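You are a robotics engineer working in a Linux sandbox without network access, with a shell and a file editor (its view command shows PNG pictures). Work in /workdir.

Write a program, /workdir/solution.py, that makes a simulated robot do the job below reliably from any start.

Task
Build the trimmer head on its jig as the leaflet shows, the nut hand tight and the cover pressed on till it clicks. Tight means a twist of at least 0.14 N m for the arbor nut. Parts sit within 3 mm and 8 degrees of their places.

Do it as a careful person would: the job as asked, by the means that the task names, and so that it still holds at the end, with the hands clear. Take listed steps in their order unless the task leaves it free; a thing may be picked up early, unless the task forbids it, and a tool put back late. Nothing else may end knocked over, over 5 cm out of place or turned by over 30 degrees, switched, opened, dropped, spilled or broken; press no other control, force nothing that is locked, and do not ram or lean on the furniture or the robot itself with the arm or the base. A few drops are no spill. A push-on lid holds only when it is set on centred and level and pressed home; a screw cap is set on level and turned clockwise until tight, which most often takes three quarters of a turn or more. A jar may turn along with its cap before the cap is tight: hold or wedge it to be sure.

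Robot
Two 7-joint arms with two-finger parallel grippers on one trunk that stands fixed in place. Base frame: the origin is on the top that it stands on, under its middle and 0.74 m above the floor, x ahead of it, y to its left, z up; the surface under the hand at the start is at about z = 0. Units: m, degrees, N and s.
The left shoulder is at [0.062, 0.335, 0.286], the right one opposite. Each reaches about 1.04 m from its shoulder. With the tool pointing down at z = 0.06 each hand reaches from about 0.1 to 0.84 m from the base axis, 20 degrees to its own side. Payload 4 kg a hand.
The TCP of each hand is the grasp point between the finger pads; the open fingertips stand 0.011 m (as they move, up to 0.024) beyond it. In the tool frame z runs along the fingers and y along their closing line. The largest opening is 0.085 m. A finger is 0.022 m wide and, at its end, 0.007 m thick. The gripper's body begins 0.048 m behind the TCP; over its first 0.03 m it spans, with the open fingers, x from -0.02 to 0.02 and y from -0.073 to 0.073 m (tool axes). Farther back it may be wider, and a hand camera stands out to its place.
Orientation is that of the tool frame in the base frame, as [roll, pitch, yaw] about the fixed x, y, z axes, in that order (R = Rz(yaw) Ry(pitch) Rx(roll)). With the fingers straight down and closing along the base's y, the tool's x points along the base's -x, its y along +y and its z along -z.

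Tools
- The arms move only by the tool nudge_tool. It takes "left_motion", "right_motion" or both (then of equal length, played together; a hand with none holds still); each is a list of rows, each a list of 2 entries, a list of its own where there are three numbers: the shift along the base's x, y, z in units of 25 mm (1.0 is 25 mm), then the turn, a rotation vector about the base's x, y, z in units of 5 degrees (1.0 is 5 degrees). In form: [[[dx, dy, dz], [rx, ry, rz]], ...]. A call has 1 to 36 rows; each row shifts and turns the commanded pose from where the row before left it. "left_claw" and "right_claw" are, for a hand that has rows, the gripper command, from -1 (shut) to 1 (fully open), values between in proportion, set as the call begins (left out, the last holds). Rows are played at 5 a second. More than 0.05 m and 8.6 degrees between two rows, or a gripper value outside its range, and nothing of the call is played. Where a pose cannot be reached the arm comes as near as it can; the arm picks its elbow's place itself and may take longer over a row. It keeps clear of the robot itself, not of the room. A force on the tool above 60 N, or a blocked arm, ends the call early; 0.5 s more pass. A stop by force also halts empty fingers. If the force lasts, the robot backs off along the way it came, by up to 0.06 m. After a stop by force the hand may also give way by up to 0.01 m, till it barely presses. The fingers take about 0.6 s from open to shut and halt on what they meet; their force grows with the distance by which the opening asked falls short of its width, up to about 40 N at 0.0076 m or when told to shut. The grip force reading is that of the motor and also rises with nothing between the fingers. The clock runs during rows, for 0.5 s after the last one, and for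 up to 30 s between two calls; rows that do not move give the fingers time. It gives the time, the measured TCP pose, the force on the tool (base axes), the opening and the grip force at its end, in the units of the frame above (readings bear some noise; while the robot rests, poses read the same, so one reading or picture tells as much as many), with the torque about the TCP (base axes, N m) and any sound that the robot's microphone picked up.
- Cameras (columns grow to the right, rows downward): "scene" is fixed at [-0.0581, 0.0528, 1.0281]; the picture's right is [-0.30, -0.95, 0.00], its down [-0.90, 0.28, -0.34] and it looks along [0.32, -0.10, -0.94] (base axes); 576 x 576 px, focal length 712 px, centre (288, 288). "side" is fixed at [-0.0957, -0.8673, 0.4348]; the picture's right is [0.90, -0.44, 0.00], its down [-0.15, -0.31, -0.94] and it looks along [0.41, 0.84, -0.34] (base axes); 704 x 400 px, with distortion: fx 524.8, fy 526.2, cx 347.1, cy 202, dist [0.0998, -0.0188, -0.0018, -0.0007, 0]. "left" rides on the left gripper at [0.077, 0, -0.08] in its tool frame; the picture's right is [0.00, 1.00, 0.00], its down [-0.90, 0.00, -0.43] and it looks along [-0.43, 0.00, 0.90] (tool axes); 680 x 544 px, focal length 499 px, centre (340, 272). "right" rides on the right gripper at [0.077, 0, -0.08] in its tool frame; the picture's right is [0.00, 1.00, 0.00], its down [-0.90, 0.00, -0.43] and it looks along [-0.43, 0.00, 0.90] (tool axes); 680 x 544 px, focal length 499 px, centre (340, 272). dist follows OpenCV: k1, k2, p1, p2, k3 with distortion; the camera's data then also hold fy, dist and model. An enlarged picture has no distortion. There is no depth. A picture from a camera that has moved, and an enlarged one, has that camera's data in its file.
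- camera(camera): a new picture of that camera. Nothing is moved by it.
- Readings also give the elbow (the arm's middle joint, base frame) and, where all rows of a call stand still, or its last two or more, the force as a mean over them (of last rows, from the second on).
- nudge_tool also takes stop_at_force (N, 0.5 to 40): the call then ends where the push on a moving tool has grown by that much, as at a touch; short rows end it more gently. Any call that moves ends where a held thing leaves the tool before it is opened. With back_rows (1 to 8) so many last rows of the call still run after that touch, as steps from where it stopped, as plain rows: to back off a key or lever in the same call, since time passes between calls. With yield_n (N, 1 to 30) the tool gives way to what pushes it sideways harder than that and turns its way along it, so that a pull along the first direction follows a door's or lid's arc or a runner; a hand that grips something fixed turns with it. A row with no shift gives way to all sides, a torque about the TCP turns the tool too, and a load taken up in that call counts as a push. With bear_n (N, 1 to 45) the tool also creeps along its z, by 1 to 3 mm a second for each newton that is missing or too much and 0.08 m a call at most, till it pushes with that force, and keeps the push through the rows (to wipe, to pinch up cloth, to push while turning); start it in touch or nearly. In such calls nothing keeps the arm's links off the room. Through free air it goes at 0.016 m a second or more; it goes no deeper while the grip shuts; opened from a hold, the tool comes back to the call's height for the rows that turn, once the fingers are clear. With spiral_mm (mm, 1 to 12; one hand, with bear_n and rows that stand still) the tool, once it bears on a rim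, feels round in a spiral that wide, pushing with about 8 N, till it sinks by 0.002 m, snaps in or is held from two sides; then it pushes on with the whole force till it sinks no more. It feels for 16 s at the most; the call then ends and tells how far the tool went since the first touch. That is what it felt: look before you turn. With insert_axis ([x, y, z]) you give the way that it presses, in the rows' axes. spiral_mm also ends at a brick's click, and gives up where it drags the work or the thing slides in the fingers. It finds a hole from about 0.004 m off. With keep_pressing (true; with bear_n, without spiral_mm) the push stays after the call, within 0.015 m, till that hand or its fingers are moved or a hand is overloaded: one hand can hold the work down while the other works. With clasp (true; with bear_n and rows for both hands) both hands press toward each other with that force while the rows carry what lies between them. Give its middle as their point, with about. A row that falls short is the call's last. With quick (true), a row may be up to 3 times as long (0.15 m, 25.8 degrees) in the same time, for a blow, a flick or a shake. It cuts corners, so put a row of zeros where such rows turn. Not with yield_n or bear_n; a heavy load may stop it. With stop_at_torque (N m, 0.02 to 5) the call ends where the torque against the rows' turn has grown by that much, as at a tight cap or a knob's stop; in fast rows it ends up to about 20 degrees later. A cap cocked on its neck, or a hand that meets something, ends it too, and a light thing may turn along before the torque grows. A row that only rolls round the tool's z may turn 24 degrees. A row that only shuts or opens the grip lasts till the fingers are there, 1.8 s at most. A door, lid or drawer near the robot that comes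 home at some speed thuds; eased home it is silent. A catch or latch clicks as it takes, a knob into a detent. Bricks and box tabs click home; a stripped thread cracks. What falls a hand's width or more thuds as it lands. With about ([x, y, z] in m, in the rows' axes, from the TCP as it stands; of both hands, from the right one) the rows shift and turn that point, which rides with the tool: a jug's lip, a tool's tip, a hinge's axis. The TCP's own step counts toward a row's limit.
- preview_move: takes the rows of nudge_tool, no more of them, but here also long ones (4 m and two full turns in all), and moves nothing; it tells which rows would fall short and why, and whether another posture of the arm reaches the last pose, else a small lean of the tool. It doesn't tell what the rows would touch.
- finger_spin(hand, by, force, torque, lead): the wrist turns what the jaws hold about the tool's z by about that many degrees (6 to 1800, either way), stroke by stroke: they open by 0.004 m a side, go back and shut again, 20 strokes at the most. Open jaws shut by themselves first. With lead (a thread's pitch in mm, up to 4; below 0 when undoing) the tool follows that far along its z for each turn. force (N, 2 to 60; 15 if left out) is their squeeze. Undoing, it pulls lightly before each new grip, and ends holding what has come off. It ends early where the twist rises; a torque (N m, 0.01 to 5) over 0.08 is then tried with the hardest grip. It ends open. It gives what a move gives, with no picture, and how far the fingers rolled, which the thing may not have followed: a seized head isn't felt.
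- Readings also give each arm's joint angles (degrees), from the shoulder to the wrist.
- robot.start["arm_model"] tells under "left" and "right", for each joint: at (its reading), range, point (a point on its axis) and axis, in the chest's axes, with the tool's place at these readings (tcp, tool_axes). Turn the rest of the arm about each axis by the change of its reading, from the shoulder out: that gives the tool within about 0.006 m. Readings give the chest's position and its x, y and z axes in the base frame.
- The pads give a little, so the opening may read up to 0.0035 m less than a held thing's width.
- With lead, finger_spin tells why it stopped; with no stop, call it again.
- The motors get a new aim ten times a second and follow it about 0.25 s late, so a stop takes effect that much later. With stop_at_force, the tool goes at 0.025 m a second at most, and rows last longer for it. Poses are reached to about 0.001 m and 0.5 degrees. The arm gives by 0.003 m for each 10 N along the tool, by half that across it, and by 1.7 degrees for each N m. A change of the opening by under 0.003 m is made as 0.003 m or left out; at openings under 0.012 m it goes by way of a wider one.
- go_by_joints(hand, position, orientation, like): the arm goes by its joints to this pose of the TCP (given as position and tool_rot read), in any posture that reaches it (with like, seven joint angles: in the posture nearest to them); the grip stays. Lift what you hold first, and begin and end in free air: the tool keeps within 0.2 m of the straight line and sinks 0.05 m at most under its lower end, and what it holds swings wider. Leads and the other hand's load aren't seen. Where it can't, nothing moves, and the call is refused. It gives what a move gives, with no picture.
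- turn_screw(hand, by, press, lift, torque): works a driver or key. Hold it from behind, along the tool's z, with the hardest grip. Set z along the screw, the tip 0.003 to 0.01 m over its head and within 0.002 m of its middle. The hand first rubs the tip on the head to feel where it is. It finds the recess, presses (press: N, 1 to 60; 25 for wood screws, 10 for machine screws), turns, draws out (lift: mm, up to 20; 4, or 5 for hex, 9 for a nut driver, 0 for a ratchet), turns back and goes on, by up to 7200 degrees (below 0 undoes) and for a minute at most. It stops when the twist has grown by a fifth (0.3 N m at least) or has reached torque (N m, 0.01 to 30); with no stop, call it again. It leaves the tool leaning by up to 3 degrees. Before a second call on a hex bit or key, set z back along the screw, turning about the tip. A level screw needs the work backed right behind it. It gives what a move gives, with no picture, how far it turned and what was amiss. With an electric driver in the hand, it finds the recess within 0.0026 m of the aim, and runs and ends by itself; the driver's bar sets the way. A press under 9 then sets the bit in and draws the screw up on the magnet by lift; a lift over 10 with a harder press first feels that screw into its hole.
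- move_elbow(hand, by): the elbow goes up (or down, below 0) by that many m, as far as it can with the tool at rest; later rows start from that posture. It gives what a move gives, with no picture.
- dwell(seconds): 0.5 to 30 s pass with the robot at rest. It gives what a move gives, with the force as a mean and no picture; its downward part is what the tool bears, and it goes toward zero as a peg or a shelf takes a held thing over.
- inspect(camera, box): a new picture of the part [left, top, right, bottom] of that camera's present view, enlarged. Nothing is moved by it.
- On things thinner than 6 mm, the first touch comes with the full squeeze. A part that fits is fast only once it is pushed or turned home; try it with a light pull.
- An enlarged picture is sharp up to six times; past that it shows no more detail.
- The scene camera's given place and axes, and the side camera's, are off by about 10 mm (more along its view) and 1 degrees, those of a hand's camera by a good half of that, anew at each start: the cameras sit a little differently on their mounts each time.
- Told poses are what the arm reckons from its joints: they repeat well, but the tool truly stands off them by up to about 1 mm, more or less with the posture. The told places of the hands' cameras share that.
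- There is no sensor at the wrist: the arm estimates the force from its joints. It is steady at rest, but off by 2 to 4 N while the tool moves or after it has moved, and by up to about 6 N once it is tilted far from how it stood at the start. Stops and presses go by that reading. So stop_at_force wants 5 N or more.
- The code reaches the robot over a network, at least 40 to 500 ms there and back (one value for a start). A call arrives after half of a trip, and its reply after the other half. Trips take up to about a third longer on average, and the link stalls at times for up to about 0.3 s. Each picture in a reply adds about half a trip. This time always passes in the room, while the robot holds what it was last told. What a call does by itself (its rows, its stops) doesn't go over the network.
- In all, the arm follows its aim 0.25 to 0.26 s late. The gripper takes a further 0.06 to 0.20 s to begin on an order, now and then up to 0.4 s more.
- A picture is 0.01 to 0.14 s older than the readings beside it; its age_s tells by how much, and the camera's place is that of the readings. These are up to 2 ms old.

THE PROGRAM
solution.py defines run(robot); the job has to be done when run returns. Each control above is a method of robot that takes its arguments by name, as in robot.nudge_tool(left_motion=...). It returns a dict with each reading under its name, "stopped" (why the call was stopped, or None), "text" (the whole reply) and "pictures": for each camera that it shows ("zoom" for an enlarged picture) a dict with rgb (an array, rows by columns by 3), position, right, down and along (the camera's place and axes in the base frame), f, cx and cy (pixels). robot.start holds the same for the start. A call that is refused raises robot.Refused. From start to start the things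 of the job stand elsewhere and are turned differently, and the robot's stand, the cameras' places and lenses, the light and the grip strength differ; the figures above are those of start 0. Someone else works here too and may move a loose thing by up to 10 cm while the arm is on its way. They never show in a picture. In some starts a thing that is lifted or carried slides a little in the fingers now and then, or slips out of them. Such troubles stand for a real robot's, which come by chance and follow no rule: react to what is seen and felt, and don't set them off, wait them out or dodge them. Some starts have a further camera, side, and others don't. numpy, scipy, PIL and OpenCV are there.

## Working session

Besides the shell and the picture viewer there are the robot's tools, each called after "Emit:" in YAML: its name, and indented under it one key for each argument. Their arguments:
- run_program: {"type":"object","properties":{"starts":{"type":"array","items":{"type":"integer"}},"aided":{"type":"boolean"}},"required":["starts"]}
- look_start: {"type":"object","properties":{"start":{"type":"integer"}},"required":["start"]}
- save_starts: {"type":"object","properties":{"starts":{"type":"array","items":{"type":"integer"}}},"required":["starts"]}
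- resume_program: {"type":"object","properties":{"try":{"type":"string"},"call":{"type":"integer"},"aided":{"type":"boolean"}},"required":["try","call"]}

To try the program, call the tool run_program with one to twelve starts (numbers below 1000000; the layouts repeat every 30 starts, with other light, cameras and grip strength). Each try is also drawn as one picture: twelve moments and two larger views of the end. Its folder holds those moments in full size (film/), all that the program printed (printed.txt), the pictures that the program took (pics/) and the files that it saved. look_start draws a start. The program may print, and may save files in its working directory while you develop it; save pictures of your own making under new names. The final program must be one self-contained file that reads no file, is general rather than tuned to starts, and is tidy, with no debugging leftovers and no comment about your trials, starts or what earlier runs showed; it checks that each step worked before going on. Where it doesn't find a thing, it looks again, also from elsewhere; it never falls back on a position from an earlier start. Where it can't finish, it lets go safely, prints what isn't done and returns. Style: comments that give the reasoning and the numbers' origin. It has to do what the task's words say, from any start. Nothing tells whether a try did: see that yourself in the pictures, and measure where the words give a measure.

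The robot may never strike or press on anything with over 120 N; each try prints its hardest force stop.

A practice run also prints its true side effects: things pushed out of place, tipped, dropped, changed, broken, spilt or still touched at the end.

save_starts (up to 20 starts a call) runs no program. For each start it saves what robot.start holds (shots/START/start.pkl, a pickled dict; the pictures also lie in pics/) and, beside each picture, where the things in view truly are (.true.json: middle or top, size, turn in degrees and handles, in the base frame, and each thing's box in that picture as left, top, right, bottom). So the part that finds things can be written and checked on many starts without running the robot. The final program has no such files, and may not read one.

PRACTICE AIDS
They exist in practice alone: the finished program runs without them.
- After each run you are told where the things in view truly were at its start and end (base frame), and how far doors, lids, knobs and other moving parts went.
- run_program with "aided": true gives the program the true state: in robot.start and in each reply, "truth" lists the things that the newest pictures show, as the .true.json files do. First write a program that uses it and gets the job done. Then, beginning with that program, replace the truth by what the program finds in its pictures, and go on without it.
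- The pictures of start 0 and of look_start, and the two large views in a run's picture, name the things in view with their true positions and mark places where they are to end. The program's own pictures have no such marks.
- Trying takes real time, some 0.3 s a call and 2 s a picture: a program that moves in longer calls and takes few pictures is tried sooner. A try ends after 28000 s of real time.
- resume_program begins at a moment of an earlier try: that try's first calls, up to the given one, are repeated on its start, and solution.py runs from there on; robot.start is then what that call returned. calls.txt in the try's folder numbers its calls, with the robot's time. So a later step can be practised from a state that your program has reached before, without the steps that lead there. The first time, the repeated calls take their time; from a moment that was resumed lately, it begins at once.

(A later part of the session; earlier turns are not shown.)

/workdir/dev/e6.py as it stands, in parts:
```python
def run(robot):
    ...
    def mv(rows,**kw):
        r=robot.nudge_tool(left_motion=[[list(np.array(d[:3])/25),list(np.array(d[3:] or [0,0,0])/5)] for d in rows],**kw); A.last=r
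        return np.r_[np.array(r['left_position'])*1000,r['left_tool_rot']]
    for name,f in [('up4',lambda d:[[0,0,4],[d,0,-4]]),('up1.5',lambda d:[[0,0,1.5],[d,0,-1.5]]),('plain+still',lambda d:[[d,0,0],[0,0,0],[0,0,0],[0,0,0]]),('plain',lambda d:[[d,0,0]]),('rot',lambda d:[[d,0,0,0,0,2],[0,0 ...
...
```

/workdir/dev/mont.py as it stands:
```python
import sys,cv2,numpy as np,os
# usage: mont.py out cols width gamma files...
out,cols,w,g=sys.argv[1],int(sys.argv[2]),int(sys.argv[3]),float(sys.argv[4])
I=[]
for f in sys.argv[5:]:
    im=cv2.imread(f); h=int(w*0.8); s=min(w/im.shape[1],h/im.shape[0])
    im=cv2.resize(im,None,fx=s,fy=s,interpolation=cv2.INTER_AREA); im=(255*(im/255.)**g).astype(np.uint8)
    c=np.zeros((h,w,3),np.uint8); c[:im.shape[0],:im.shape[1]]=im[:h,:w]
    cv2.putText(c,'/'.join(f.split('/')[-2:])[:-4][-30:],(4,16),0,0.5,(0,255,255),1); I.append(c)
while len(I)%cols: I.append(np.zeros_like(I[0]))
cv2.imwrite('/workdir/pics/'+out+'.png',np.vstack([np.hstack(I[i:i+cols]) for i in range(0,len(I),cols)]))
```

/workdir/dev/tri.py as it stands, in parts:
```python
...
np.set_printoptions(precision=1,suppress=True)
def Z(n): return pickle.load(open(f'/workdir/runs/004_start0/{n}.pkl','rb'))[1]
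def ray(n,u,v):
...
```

View /workdir/pics/a.png

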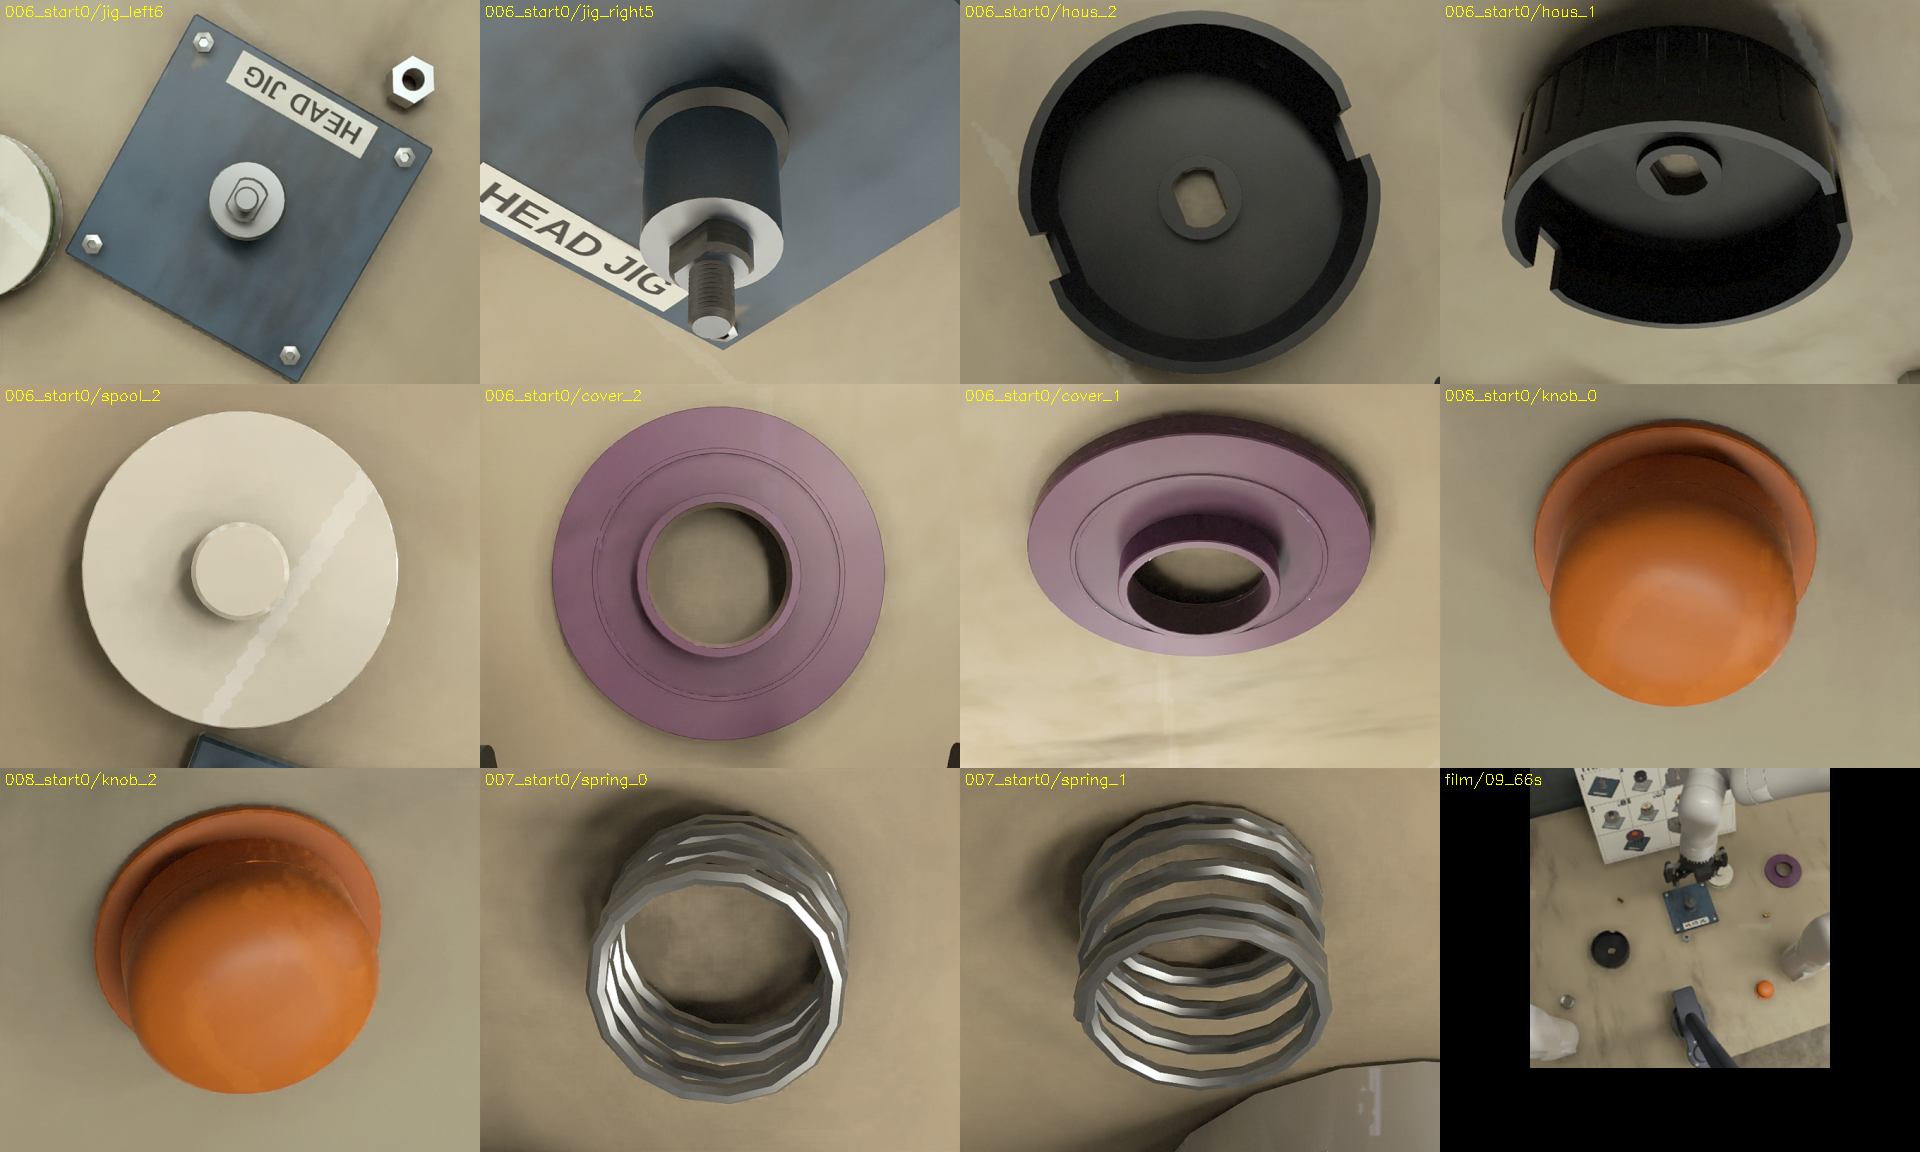

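```bash
mkdir -p /workdir/src && cd /workdir && cat > src/10_geometry.py <<'E'
# ---------------------------------------------------------------------------
# Geometry. Lengths are in mm and angles in degrees throughout; a pose is a
# 4 x 4 matrix.
# ---------------------------------------------------------------------------

def frame(origin=(0, 0, 0), axes=None):
    pose = np.eye(4)
    pose[:3, 3] = origin
    if axes is not None:
        pose[:3, :3] = axes
    return pose


def turn(vector):
    return Rotation.from_rotvec(vector, degrees=True).as_matrix()


def turn_between(a, b):
    """The rotation vector, in the outer axes, that turns pose a into pose b."""
    return Rotation.from_matrix(b[:3, :3] @ a[:3, :3].T).as_rotvec(degrees=True)


def upright(x, y, z=0.0, yaw=0.0):
    return frame((x, y, z), turn([0, 0, yaw]))


def apply(pose, points):
    return np.asarray(points, float) @ pose[:3, :3].T + pose[:3, 3]


def shifted(pose, by):
    return frame(pose[:3, 3] + by, pose[:3, :3])


def raised(pose, by):
    return shifted(pose, [0, 0, by])


def varied(pose, change, pivot=(0, 0, 0)):
    """The pose shifted by change[:3] and turned by change[3:] about its own point pivot."""
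    axes = turn(change[3:]) @ pose[:3, :3]
    return frame(apply(pose, pivot) + change[:3] - axes @ np.asarray(pivot, float), axes)


def yaw_of(pose):
    return np.degrees(np.arctan2(pose[1, 0], pose[0, 0]))


def tilt_of(pose):
    return np.degrees(np.arccos(np.clip(pose[2, 2], -1, 1)))


def bearing(vector):
    return np.degrees(np.arctan2(vector[1], vector[0]))


def toward(angle):
    return np.array([np.cos(np.radians(angle)), np.sin(np.radians(angle)), 0.0])


def wrap(angle, period=360.0):
    return (angle + period / 2) % period - period / 2


def unit(vectors):
    return vectors / np.maximum(norm(vectors, axis=-1, keepdims=True), 1e-9)


def apart(a, b):
    """Distance of two poses as seen from above."""
    return norm(a[:2, 3] - b[:2, 3])


E
cat > src/00_head.py <<'E'
import itertools

import cv2
import numpy as np
from numpy.linalg import inv, norm
from scipy.spatial.transform import Rotation


E
cat > src/30_vision.py <<'E'
# ---------------------------------------------------------------------------
# Measuring: the edges of a shape are laid on the edges in a picture.
# ---------------------------------------------------------------------------

EDGE = 0.012    # least slope of log brightness per pixel that stands out of the grain


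class View:
    """A picture and the pose of its camera (x right, y down, z along the view)."""

    def __init__(self, picture, correction=np.eye(4)):
        self.rgb = np.asarray(picture["rgb"])
        self.f = float(picture["f"])
        # The told centre counts from the picture's corner, arrays from a pixel's middle.
        self.centre = np.array([picture["cx"], picture["cy"]], float) - 0.5
        axes = np.column_stack([picture[key] for key in ("right", "down", "along")])
        self.told = frame(1000 * np.asarray(picture["position"], float),
                          Rotation.from_matrix(axes).as_matrix())
        self.pose = self.told @ correction
        self.screens = []       # (shape, pose) of things that may hide what is measured
        self._slopes = {}

    def project(self, points, pose=None):
        local = apply(inv(self.pose if pose is None else pose), points)
        return self.centre + self.f * local[..., :2] / np.maximum(local[..., 2:], 1.0)

    def on_level(self, pixels, z):
        """Where the rays through these pixels meet the level z."""
        flat = (np.asarray(pixels, float) - self.centre) / self.f
        rays = flat @ self.pose[:3, :2].T + self.pose[:3, 2]
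        return self.pose[:3, 3] + rays * (z - self.pose[2, 3]) / np.minimum(rays[..., 2:], -1e-3)

    def pixels_per_mm(self, point):
        return self.f / max(apply(inv(self.pose), point)[2], 1.0)

    def contains(self, pixels, margin=3):
        size = np.array(self.rgb.shape[1::-1])
        return np.all((pixels >= margin) & (pixels <= size - 1 - margin), axis=-1)

    def slopes(self, blur):
        """Products of the colour gradients. Logarithms make an edge on the black
        housing count like one on the white spool, in any light."""
        if blur not in self._slopes:
            image = cv2.GaussianBlur(np.log(self.rgb.astype(np.float32) + 25), (0, 0), blur)
            gx, gy = (cv2.Sobel(image, cv2.CV_32F, *order, scale=blur / 8)
                      for order in ((1, 0), (0, 1)))
            self._slopes[blur] = np.dstack([(gx * gx - gy * gy).mean(2), 2 * (gx * gy).mean(2)])
        return self._slopes[blur]

    def strength(self, pixels, normals, blur):
        """Edge strength at pixels (n, m, 2) for edges that run across normals (n, 2)."""
        slopes = cv2.remap(self.slopes(blur), pixels.astype(np.float32), None, cv2.INTER_LINEAR)
        nx, ny = normals.astype(np.float32).T[:, :, None]
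        return np.sqrt(np.maximum(slopes[..., 0] * (nx * nx - ny * ny)
                                  + slopes[..., 1] * 2 * nx * ny, 0))

    def outline(self, shape, pose, margin=3):
        """The shape's edge points in sight: in its own frame, as pixels, and their normals."""
        eye = self.pose[:3, 3]
        points, tangents = shape.edges_from(apply(inv(pose), eye))
        world = apply(pose, points)
        pixels = self.project(world)
        along = self.project(apply(pose, points + 0.1 * tangents)) - pixels
        keep = self.contains(pixels, margin)
        keep &= norm(along, axis=1) > 0.02 * self.pixels_per_mm(pose[:3, 3])    # not end-on
        for screen, place in self.screens:
            back = inv(place)
            keep[keep] = ~screen.hides(apply(back, world[keep]), apply(back, eye))
        return points[keep], pixels[keep], unit(along[keep][:, ::-1] * [1, -1])

    def match(self, shape, pose, reach):
        """For each edge point the best picture edge within reach pixels across it.
        Gives the points, their normals, the edges' pixels and their distance (inf: none)."""
        points, pixels, normals = self.outline(shape, pose)
        if not len(points):
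            return points, normals, pixels, np.zeros(0)
        steps = np.arange(-np.ceil(reach) - 1, np.ceil(reach) + 1.1, 0.5)
        power = self.strength(pixels[:, None] + steps[:, None] * normals[:, None], normals, 1.0)
        before, here, after = power[:, :-4], power[:, 2:-2], power[:, 4:]
        peak = (here >= power[:, 1:-3]) & (here >= power[:, 3:-1]) & (here > EDGE)
        merit = peak * here / (here + 2 * EDGE) * np.exp(-(steps[2:-2] / reach) ** 2)
        best = np.arange(len(points)), merit.argmax(1)
        bend = np.maximum(2 * here[best] - before[best] - after[best], 1e-6)
        offset = steps[2:-2][best[1]] + np.clip((after[best] - before[best]) / bend / 2, -0.6, 0.6)
        return (points, normals, pixels + offset[:, None] * normals,
                np.where(merit[best] > 0, np.abs(offset), np.inf))

    def support(self, shape, pose):
        """The share of the shape's edges in sight that the picture bears out."""
        slack = max(1.0, shape.slack * self.pixels_per_mm(pose[:3, 3]))
        distance = self.match(shape, pose, 1.5 * slack)[3]
        return np.sum(distance < slack) / max(len(distance), 40)


def adjust(arrange, spread, reach):
    """Robust least squares over edge distances.

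    arrange(x) lists (view, camera pose, shape, shape's pose) for the unknowns x, whose
    expected sizes are spread (0 holds one fixed). Edges are first sought within reach mm.
    """
    spread = np.asarray(spread, float)
    free = np.flatnonzero(spread)
    x = np.zeros(len(spread))
    for share in (1, 1, 0.6, 0.6, 0.35, 0.2, 0.1, 0.1):
        pairs = []
        for view, camera, shape, pose in arrange(x):
            view.pose = camera
            window = max(2.0, max(reach * share, shape.slack) * view.pixels_per_mm(pose[:3, 3]))
            points, normals, targets, distance = view.match(shape, pose, window)
            found = np.isfinite(distance)
            pairs.append((points[found], normals[found] / window, targets[found]))

        def misses(values):
            return np.concatenate([
                np.sum((view.project(apply(pose, points), camera) - targets) * normals, axis=1)
                for (view, camera, _, pose), (points, normals, targets)
                in zip(arrange(values), pairs)])

        miss = misses(x)
        slope = np.column_stack([(misses(x + 1e-3 * np.eye(len(x))[i]) - miss) / 1e-3
                                 for i in free])
        step = np.zeros(len(free))
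        for scale in (1.0, 0.5, 0.3, 0.3):
            weighted = slope.T / (1 + ((miss + slope @ step) / scale) ** 2) ** 2
            step = -np.linalg.solve(weighted @ slope + np.diag(spread[free] ** -2),
                                    weighted @ miss + x[free] / spread[free] ** 2)
        x[free] += step
    return x


def refine(views, shape, pose, spread, reach):
    """The pose that fits the views best near this one, and its support."""
    x = adjust(lambda x: [(view, view.pose, shape, varied(pose, x, shape.middle))
                          for view in views], spread, reach)
    pose = varied(pose, x, shape.middle)
    return pose, np.mean([view.support(shape, pose) for view in views])


def sweep(view, shape, poses, span, step, axes=((1, 0, 0), (0, 1, 0)), keep=3):
    """Slide each of the poses over a grid of +-span mm along two axes; gives the best few."""
    line = np.arange(-round(span / step), round(span / step) + 1) * step
    grid = np.stack(np.meshgrid(line, line), -1).reshape(-1, 2).astype(np.float32)
    axes = np.asarray(axes, float)
    blur = max(1.0, round(1.2 * step * view.pixels_per_mm(poses[0][:3, 3])) / 2)
    found = []
    for pose in poses:
        points, pixels, normals = view.outline(shape, pose, margin=-200)
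        if len(points) < 20:
            continue
        world = apply(pose, points)
        drift = np.stack([view.project(world + axis) - pixels for axis in axes], 1)
        power = view.strength(pixels[:, None].astype(np.float32)
                              + grid @ drift.astype(np.float32), normals, blur)
        score = (power / (power + 3 * EDGE)).mean(0).reshape(len(line), -1)
        peaks = np.flatnonzero(score >= cv2.dilate(score, np.ones((5, 5))))
        for i in peaks[np.argsort(-score.flat[peaks])[:keep]]:
            found.append((score.flat[i], shifted(pose, grid[i] @ axes)))
    return [pose for _, pose in sorted(found, key=lambda item: -item[0])[:keep]]


E
cat > dev/shapes_fit.py <<'E'
def line(a, b, count):
    a, b = np.array(a, float), np.array(b, float)
    share = (np.arange(count)[:, None] + 0.5) / count
    return a + share * (b - a), np.tile(unit(b - a), (count, 1))
def arc(radius, z, count, start=0.0, end=360.0, centre=(0, 0)):
    angle = np.radians(start + (np.arange(count) + 0.5) / count * (end - start))
    cos, sin, zero = np.cos(angle), np.sin(angle), np.zeros(count)
    return (np.column_stack([centre[0] + radius * cos, centre[1] + radius * sin, zero + z]), np.column_stack([-sin, cos, zero]))
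def loop(corners, z, count):
    return [line((*a, z), (*b, z), count) for a, b in zip(corners, np.roll(corners, -1, 0))]
def rectangle(x0, x1, y0, y1): return [(x0, y0), (x1, y0), (x1, y1), (x0, y1)]
class Shape:
    def __init__(self, radius, height, edges, solid, profile=(), wire=None, slack=0.15):
        self.radius, self.height, self.solid, self.slack = radius, height, solid, slack
        self.middle = np.array([0, 0, height / 2])
        self.points = np.vstack([e[0] for e in edges]); self.tangents = np.vstack([e[1] for e in edges])
        self.profile=np.array(profile,float); self.wire=wire
    def hides(self, points, eye):
        steps=np.r_[0.5,1,np.arange(1.5,2*self.radius+self.height,1.0)]
        p=points[:,None]+steps[:,None]*unit(eye-points)[:,None]
        return self.solid(p[...,0],p[...,1],p[...,2],np.hypot(p[...,0],p[...,1])).any(1)
    def edges_from(self, eye, all=False):
        P,T=self.points,self.tangents
        if len(self.profile):
            r,z,a=self.profile.T; nr,nz=np.cos(np.radians(a)),np.sin(np.radians(a))
            c=(nr*r+nz*(z-eye[2]))/(nr*np.hypot(*eye[:2])); ok=np.abs(c)<1
            for sg in (1,-1):
                th=np.arctan2(eye[1],eye[0])+sg*np.arccos(np.clip(c,-1,1))
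                p=np.column_stack([r*np.cos(th),r*np.sin(th),z]); n=np.column_stack([nr*np.cos(th),nr*np.sin(th),nz])
                if not all: p=p[ok];n=n[ok]
                else: p[~ok]=self.middle
                P=np.vstack([P,p]);T=np.vstack([T,unit(np.cross(n,eye-p))])
        if all: return P,T
        k=~self.hides(P,eye)
        return P[k],T[k]
S=(1,-1); e=0.12
def jig(d):
    E=loop(rectangle(-d['w'],d['w'],-d['w'],d['w']),d['t'],20)+loop(rectangle(d['l0'],d['l1'],-d['lw'],d['lw']),d['lz'],12)
    E+=[arc(d['R'],d['Z'],60),arc(d['tr'],d['tz'],24),arc(d['cr'],d['cz'],24)]
    E+=[line((-4,s*d['ky'],d['kz']),(4,s*d['ky'],d['kz']),6) for s in S]+[line((-5,s*d['ky2'],d['kz2']),(5,s*d['ky2'],d['kz2']),6) for s in S]+[line((-5,s*d['ky2'],d['Z']),(5,s*d['ky2'],d['Z']),6) for s in S]
    return Shape(92,70,E,lambda x,y,z,r:(r<d['R']-e)&(z<d['Z']-e)|(r<5)&(z<d['tz']-1.2)|(r<9)&(abs(y)<d['ky2']-e)&(z<d['kz2']-e),profile=[(d['R'],z,0) for z in range(20,42,3)])
def hous(d):
    E=[]
    for R,F in ((d['R'],d['F']),(d['r'],d['f'])):
        a=np.degrees(np.arcsin(min(F/R,1))); xe=np.sqrt(max(R*R-F*F,64))
        E+=[arc(R,36,40,o-a,o+a) for o in (0,180)]
        E+=[line((sx*d['s'],sy*F,36),(sx*xe,sy*F,36),3) for sx in S for sy in S]
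        E+=[line((sx*d['s'],sy*F,36),(sx*d['s'],sy*F,d['sz']),5) for sx in S for sy in S]
        E+=[line((-d['s'],sy*F,d['sz']),(d['s'],sy*F,d['sz']),5) for sy in S]
    E+=[line((sx*d['s'],sy*d['f'],36),(sx*d['s'],sy*d['F'],36),3) for sx in S for sy in S]
    E+=[arc(d['hr'],d['hz'],30),arc(d['hr'],d['fz'],20),arc(d['R'],0,40)]+[line((-5,s*d['ky'],d['hz']),(5,s*d['ky'],d['hz']),6) for s in S]+[arc(d['kr'],d['hz'],8,o-45,o+45) for o in (0,180)]
    def solid(x,y,z,r):
        out=(r<d['R']-e)&(abs(y)<d['F']-e)&(z<36-e)
        return out&(((r>d['r']+e)|(abs(y)>d['f']+e))&((abs(x)>d['s']+e)|(z<d['sz']-e))|(r<d['hr']-e)&(z<d['hz']-e)|(z<d['fz']-e))
    return Shape(52,36,E,solid)
def eye(d):
    w,c,t,g=d['w'],d['c'],d['t'],d['g'];E=[]
    for s in S:
        E+=[line((-w,s*t,z),(w,s*t,z),12) for z in (0,d['h'])]+[line((-w,s*g,d['h']),(w,s*g,d['h']),12),line((s*c,-g,d['ch']),(s*c,g,d['ch']),4)]
        for q in S: E+=[line((s*w,q*g,d['h']),(s*w,q*t,d['h']),2),line((s*w,q*t,0),(s*w,q*t,16),10),line((s*w,q*g,0),(s*w,q*g,16),10)]
        p,tt=arc(d['hr'],s*t,12);E.append((p[:,[0,2,1]]+[0,0,d['hz']],tt[:,[0,2,1]]))
    return Shape(10,16,E,lambda x,y,z,r:(abs(x)<w-.05)&(abs(y)<t-.05)&(z<d['h']-.05)&((abs(x)<c-.05)&(z<d['ch']-.05)|(abs(y)>g+.05)))
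def nut(d):
    C=[d['a']/np.cos(np.pi/6)*toward(a)[:2] for a in range(0,360,60)]
    E=loop(C,d['h'],8)+loop(C,0,6)+[line((*c,0),(*c,16),8) for c in C]+[arc(d['r'],d['h'],30)]
    return Shape(11,16,E,lambda x,y,z,r:(np.maximum(abs(y),abs(y)/2+abs(x)*.866)<d['a']-.05)&(z<d['h']-.05))
def spool(d):
    E=[arc(d['R'],d['z'],80),arc(d['R'],d['z2'],60),arc(d['R'],d['z3'],60),arc(d['R'],0,60),arc(d['r'],d['z'],30),arc(d['r'],d['bz'],30),arc(d['r2'],35,30)]
    return Shape(40,35,E,lambda x,y,z,r:(r<d['R']-e)&(z<d['z']-e)|(r<d['r']-e)&(z<d['bz']-e),profile=[(d['r'],z,0) for z in range(23,33,2)])
def cover(d):
    E=[arc(d['R'],d['z'],80),arc(d['R'],0,60),arc(d['r'],d['h'],50),arc(d['ri'],d['h'],50),arc(d['r'],d['z2'],40),arc(d['ri'],d['zu'],40),arc(d['g1'],d['z2'],40),arc(d['g2'],d['z2'],40)]
    return Shape(55,19,E,lambda x,y,z,r:(r>d['ri']+e)&((r<d['R']-e)&(z<d['z']-.5)|(r<d['r']-e)&(z<d['h']-e)))
def knob(d):
    E=[arc(d['R'],d['z'],60),arc(d['R'],0,40),arc(d['r0'],d['z'],40),arc(d['r'],d['sz'],40)]
    pr=[(d['r']-d['a']+d['a']*np.cos(np.radians(a)),d['h']-d['a']+d['a']*np.sin(np.radians(a)),a) for a in np.arange(0,70,1.5)]+[(d['r'],z,0) for z in range(11,20,2)]
    return Shape(27,28,E,lambda x,y,z,r:(r<d['R']-e)&(z<d['z']-e)|(np.hypot(np.maximum(r-d['r']+d['a'],0),np.maximum(z-d['h']+d['a'],0))<d['a']-.3),profile=pr)
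D={'jig':dict(w=65,t=10,l0=-62,l1=-45,lw=37.5,lz=10.3,R=16.3,Z=45,tr=4,tz=68,cr=19,cz=13,ky=5.8,kz=53,ky2=7.4,kz2=51),
 'hous':dict(R=51.5,r=48,F=49.6,f=46.3,s=7,sz=20,hr=14,hz=8,fz=3,ky=8,kr=10),
 'eye':dict(w=9,c=6.6,t=3.6,g=2,h=16,ch=16,hr=2.7,hz=8),'nut':dict(a=9.5,r=5.5,h=16),
 'spool':dict(R=40,z=21,z2=18,z3=3,r=12,bz=34,r2=11),'cover':dict(R=55,z=7,z2=7,r=25,ri=22.4,h=19,zu=4,g1=40,g2=41.5),
 'knob':dict(R=26.5,z=2,r0=22,r=21.5,a=8,h=28,sz=9)}
E
cat > dev/bundle.py <<'E'
import pickle,glob,sys
for f in ['src/00_head.py','src/10_geometry.py','src/30_vision.py','dev/shapes_fit.py']: exec(open('/workdir/'+f).read())
np.set_printoptions(precision=2,suppress=True,linewidth=200)
def load(pat,corr=np.eye(4)):
    return [View(pickle.load(open(f,'rb'))[1],corr) for p in pat.split() for f in sorted(glob.glob('/workdir/runs/'+p+'.pkl'))]
def draw(v,sh,pose,name):
    im=(255*(v.rgb[:,:,::-1]/255.)**.6).astype(np.uint8).copy()
    P,N,Q,d=v.match(sh,pose,3); px=v.project(apply(pose,P))
    for p,dd in zip(px,d): cv2.circle(im,tuple(int(round(a*16)) for a in p),24,(0,255,0) if dd<1.5 else (0,0,255),-1,cv2.LINE_AA,4)
    cv2.imwrite(f'/workdir/pics/{name}.png',im)
def dims(name,items):
    # refit the dimensions with poses held
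    mk=globals()[name]; d=D[name]; K=list(d)
    for win in (6,3):
        obs=[]
        for v,pose in items:
            sh=mk(d); eye_=apply(inv(pose),v.pose[:3,3]); allp=sh.edges_from(eye_,True)[0]
            P,N,Q,dist=v.match(sh,pose,win); ok=np.isfinite(dist)
            idx=np.array([np.argmin(norm(allp-p,axis=1)) for p in P[ok]]); obs.append((v,pose,eye_,idx,N[ok],Q[ok]))
        x0=np.array([d[k] for k in K],float); n=len(K)
        def res(x):
            sh=mk(dict(zip(K,x)))
            return np.concatenate([np.clip(np.sum((v.project(apply(varied(pose,np.r_[x[n+3+3*i:n+6+3*i]+[x[n],x[n+1],0],0,0,x[n+2]]),sh.edges_from(e_,True)[0][idx]))-Q)*N,1),-20,20) for i,(v,pose,e_,idx,N,Q) in enumerate(obs)]+[(x[:n]-x0)*.3]+[x[n+3:]/.3]*8)
        from scipy.optimize import least_squares
        r=least_squares(res,np.r_[x0,np.zeros(3+3*len(items))],loss='soft_l1',f_scale=.5,max_nfev=15)
        d.update(zip(K,r.x))
    return r.x[n+3:].reshape(-1,3)
if __name__=='__main__':
    C={};V={h:load(f'006_start0/jig_{h}?') for h in('left','right')}
    for it in range(3):
        items=[]
        for h in V:
            sh=jig(D['jig']); J0=upright(304,-103,0,-.5)
            if it==0:
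                # per-view pose, then hand-eye
                from scipy.optimize import least_squares
                Ps=[]
                for v in V[h]:
                    p,s=max((refine([v],sh,p,[5,5,5,1,1,1],2.5) for p in sweep(v,sh,[J0],12,1)),key=lambda a:a[1]); Ps.append(inv(v.pose)@p)
                pts=np.array([[60,0,10],[-60,0,10],[0,60,10],[0,-60,10],[0,0,60]])
                r=least_squares(lambda x:np.concatenate([(apply(v.told@varied(np.eye(4),x[:6])@p,pts)-apply(upright(x[6],x[7],0,x[8]),pts)).ravel() for v,p in zip(V[h],Ps)]),np.r_[np.zeros(6),304,-103,0],loss='soft_l1')
                C[h]=(varied(np.eye(4),r.x[:6]),upright(r.x[6],r.x[7],0,r.x[8]))
            c0,J0=C[h]
            x=adjust(lambda x:[(v,v.told@c0@varied(np.eye(4),x[:6]),sh,varied(J0,x[6:])) for v in V[h]],[5,5,5,1,1,1,5,5,3,0,0,2],1.5)
            C[h]=(c0@varied(np.eye(4),x[:6]),varied(J0,x[6:]))
            c,J=C[h];print(h,c[:3,3],turn_between(np.eye(4),c),J[:3,3],yaw_of(J),[round(v.support(sh,J),2) for v in V[h]])
            items+=[(v,J) for v in V[h]]
        off=dims('jig',items);print({k:round(float(v),2) for k,v in D['jig'].items()})
    print(off.T)
    sh=jig(D['jig'])
    for i,(v,J) in enumerate(items):
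        p,s=refine([v],sh,J,[5,5,5,1,1,1],1); print(i,p[:3,3]-J[:3,3],turn_between(J,p),round(s,2)); draw(v,sh,p,f'j{i}')
    pickle.dump((C,D),open('/workdir/dev/cal0.pkl','wb'))
E
time python3 dev/bundle.py; python3 dev/mont.py a 3 640 1 pics/j{0,5,13}.png
```

```text
left [ 4.03 -1.52  4.82] [ 0.22 -0.94 -0.39] [ 304.37 -100.15   -0.15] 0.08200110298945727 [np.float64(0.6), np.float64(0.57), np.float64(0.69), np.float64(0.76), np.float64(0.48), np.float64(0.46), np.float64(0.88)]
right [-0.48  0.99 -5.1 ] [-0.06  0.28  0.1 ] [305.04 -99.97   0.33] 0.24542734014063783 [np.float64(0.69), np.float64(0.83), np.float64(0.75), np.float64(0.69), np.float64(0.41), np.float64(0.55), np.float64(0.78)]
{'w': 65.14, 't': 10.03, 'l0': -61.85, 'l1': -44.58, 'lw': 37.26, 'lz': 10.53, 'R': 16.08, 'Z': 45.23, 'tr': 4.04, 'tz': 67.35, 'cr': 19.04, 'cz': 13.02, 'ky': 6.09, 'kz': 53.11, 'ky2': 7.14, 'kz2': 50.45}
left [ 3.68 -1.67  4.87] [ 0.19 -0.86 -0.35] [ 304.35 -100.11   -0.33] 0.049823662460342436 [np.float64(0.82), np.float64(0.85), np.float64(0.84), np.float64(0.78), np.float64(0.38), np.float64(0.85), np.float64(0.97)]
right [-0.58  0.91 -5.05] [-0.06  0.29  0.25] [305.01 -99.96   0.15] 0.1697324441848428 [np.float64(0.8), np.float64(0.92), np.float64(0.9), np.float64(0.86), np.float64(0.48), np.float64(0.89), np.float64(0.85)]
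{'w': 65.15, 't': 10.11, 'l0': -61.86, 'l1': -44.59, 'lw': 37.26, 'lz': 10.59, 'R': 16.08, 'Z': 45.28, 'tr': 4.03, 'tz': 67.39, 'cr': 19.04, 'cz': 13.08, 'ky': 6.1, 'kz': 53.15, 'ky2': 7.13, 'kz2': 50.15}
left [ 3.68 -1.72  4.87] [ 0.18 -0.86 -0.36] [ 304.34 -100.11   -0.42] 0.054998592680686124 [np.float64(0.81), np.float64(0.85), np.float64(0.85), np.float64(0.81), np.float64(0.4), np.float64(0.87), np.float64(0.98)]
right [-0.55  0.87 -5.06] [-0.06  0.28  0.29] [305.02 -99.95   0.07] 0.13095479328680387 [np.float64(0.8), np.float64(0.92), np.float64(0.91), np.float64(0.85), np.float64(0.54), np.float64(0.85), np.float64(0.85)]
{'w': 65.16, 't': 10.18, 'l0': -61.87, 'l1': -44.59, 'lw': 37.26, 'lz': 10.65, 'R': 16.08, 'Z': 45.34, 'tr': 4.03, 'tz': 67.44, 'cr': 19.04, 'cz': 13.14, 'ky': 6.1, 'kz': 53.22, 'ky2': 7.11, 'kz2': 49.92}
[[ 0.03  0.08  0.03 -0.13  0.07 -0.05 -0.05 -0.06  0.05 -0.14  0.04  0.1  -0.07  0.06]
 [ 0.    0.02 -0.01  0.14 -0.32  0.   -0.02 -0.2  -0.02  0.13 -0.07  0.18 -0.    0.04]
 [ 0.04  0.29  0.1   0.   -0.14 -0.11 -0.17  0.15  0.01  0.02  0.14 -0.1  -0.03 -0.09]]
0 [ 0.06 -0.02 -0.16] [-0.05  0.05 -0.01] 0.81
1 [0.12 0.03 0.43] [ 0.11 -0.1   0.04] 0.9
2 [0.05 0.07 0.23] [0.28 0.15 0.1 ] 0.9
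3 [-0.22  0.04 -0.15] [-0.21  0.2  -0.07] 0.94
4 [-0.08 -0.4  -0.25] [0.02 0.1  0.01] 0.92
5 [-0.22  0.3  -0.38] [ 0.08  0.06 -0.02] 0.9
6 [-0.1  -0.   -0.55] [0.05 0.07 0.03] 0.97
7 [-0.07 -0.31  0.26] [-0.08  0.09  0.01] 0.86
8 [ 0.03 -0.11 -0.08] [-0.1   0.06 -0.01] 0.94
9 [-0.09  0.14  0.13] [-0.08 -0.18 -0.02] 0.95
10 [ 0.02 -0.11  0.17] [ 0.    0.05 -0.07] 0.88
11 [ 0.09  0.3  -0.12] [0.17 0.05 0.02] 0.89
12 [0.06 0.07 0.06] [ 0.04 -0.13  0.05] 0.91
13 [-0.02 -0.02 -0.64] [-0.12  0.03 -0.04] 0.85
real	0m11.366s
user	0m14.958s
sys	0m0.222s
```

View /workdir/pics/a.png

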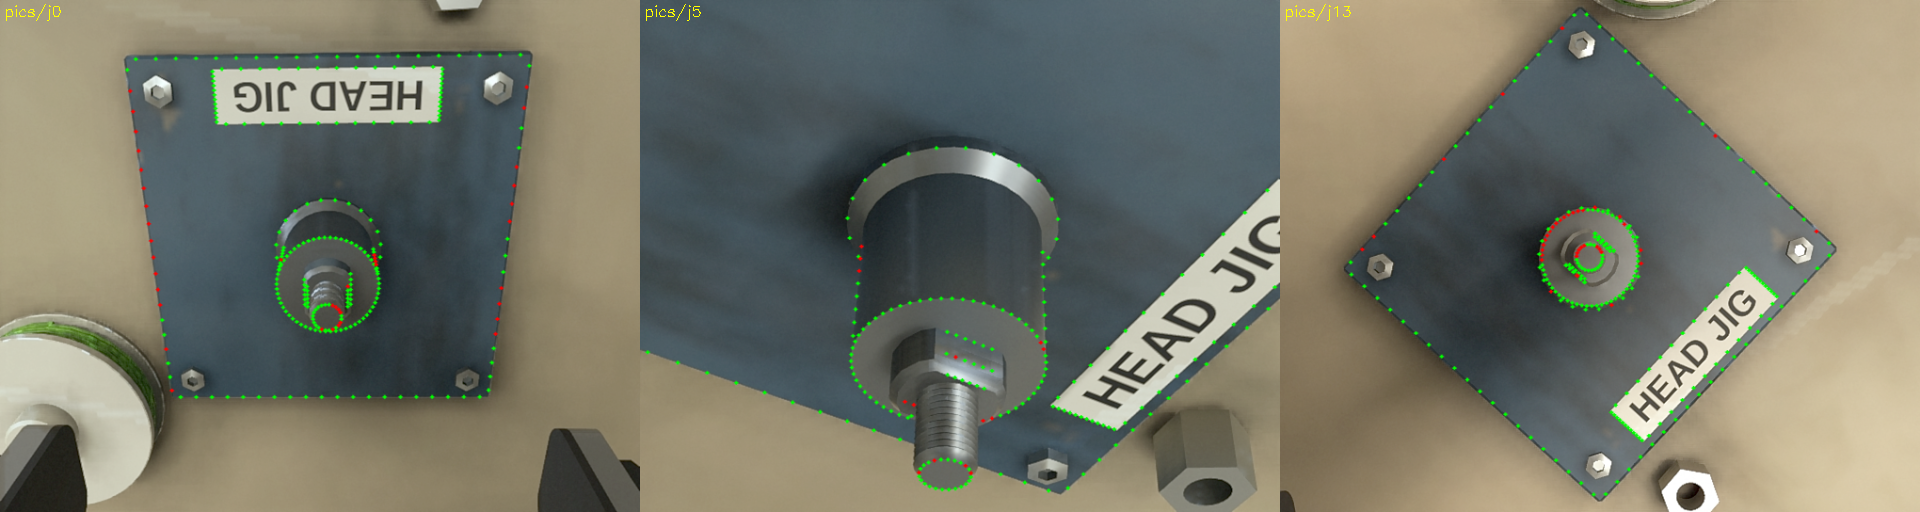

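```bash
cd /workdir && cat > dev/bundle2.py <<'E'
__name__='x'; exec(open('/workdir/dev/bundle.py').read())
C,_=pickle.load(open('/workdir/dev/cal0.pkl','rb'))
D['jig']=dict(w=65,t=10,l0=-61.7,l1=-44.5,lw=37.15,lz=10.4,R=16,Z=45,tr=4,tz=67,cr=19,cz=13,ky=6,kz=53,ky2=7.05,kz2=49.7)
sh=jig(D['jig'])
for h in C:
    V=load(f'006_start0/jig_{h}?'); c0,J0=C[h]
    x=adjust(lambda x:[(v,v.told@c0@varied(np.eye(4),x[:6]),sh,varied(J0,x[6:])) for v in V],[5,5,5,1,1,1,5,5,3,0,0,2],1.5)
    C[h]=(c0@varied(np.eye(4),x[:6]),varied(J0,x[6:]))
    c,J=C[h];print(h,c[:3,3],turn_between(np.eye(4),c),J[:3,3],yaw_of(J))
sets={'hous':('left','004_start0/hous? 006_start0/hous_?',(246,149,0,68)),'eye':('left','004_start0/eye? 006_start0/eye_?',(383,88,0,42)),
'nut':('left','006_start0/nut_?',(217,-60,0,-28)),'spool':('right','004_start0/spool? 006_start0/spool_?',(376,-212,0,0)),
'cover':('right','004_start0/cover0 006_start0/cover_?',(334,-405,0,0)),'knob':('left','008_start0/knob_?',(18,-218,0,0))}
for n,(h,pat,p0) in sets.items():
    V=load(pat,C[h][0]); p=upright(*p0); sh=globals()[n](D[n])
    p=sweep(V[0],sh,[p],2,.25)[0]
    for it in range(3):
        sh=globals()[n](D[n]); p,s=refine(V,sh,p,[2,2,1,0,0,2],1.0)
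        items=[(v,refine([v],sh,p,[.05,.05,.05,0,0,0],.5)[0]) for v in V] if it else [(v,p) for v in V]
        dims(n,items)
    print(n,p[:3,3],yaw_of(p).round(1),round(s,2),{k:round(float(v),2) for k,v in D[n].items()})
    sh=globals()[n](D[n])
    for i,v in enumerate(V): draw(v,sh,refine([v],sh,p,[1,1,.1,0,0,1],.5)[0],f'{n}{i}')
pickle.dump((C,D),open('/workdir/dev/cal1.pkl','wb'))
E
time python3 dev/bundle2.py; python3 dev/mont.py a 3 640 1 pics/{hous6,hous2,eye3,nut0,spool1,cover2,cover3,knob1,eye1}.png
```

```text
left [ 3.69 -1.86  5.55] [ 0.17 -0.87 -0.31] [ 304.33 -100.11   -0.3 ] 0.009176481449208133
right [-0.45  0.84 -4.47] [-0.06  0.25  0.37] [305.02 -99.96   0.25] 0.04916703631477507
hous [245.49 149.09  -0.44] 68.6 0.65 {'R': 51.75, 'r': 48.13, 'F': 49.44, 'f': 46.42, 's': 7.04, 'sz': 19.94, 'hr': 13.86, 'hz': 7.96, 'fz': 3.89, 'ky': 7.46, 'kr': 10.02}
eye [383.49  88.14  -0.09] 41.0 0.52 {'w': 8.99, 'c': 6.64, 't': 3.54, 'g': 1.98, 'h': 15.74, 'ch': 15.81, 'hr': 2.22, 'hz': 8.0}
nut [217.04 -60.41  -0.06] -28.7 0.66 {'a': 9.43, 'r': 5.46, 'h': 16.01}
spool [ 375.82 -212.56    0.78] -0.0 0.58 {'R': 41.19, 'z': 22.2, 'z2': 18.66, 'z3': 5.6, 'r': 12.02, 'bz': 33.33, 'r2': 11.94}
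cover [ 334.13 -404.58    0.72] 0.0 0.72 {'R': 55.59, 'z': 7.32, 'z2': 7.53, 'r': 25.81, 'ri': 23.01, 'h': 18.7, 'zu': 5.41, 'g1': 40.7, 'g2': 41.86}
knob [  17.94 -217.42   -0.23] -0.0 0.55 {'R': 27.26, 'z': 2.94, 'r0': 22.35, 'r': 22.23, 'a': 4.86, 'h': 24.7, 'sz': 8.33}
real	0m12.076s
user	0m19.214s
sys	0m0.189s
```

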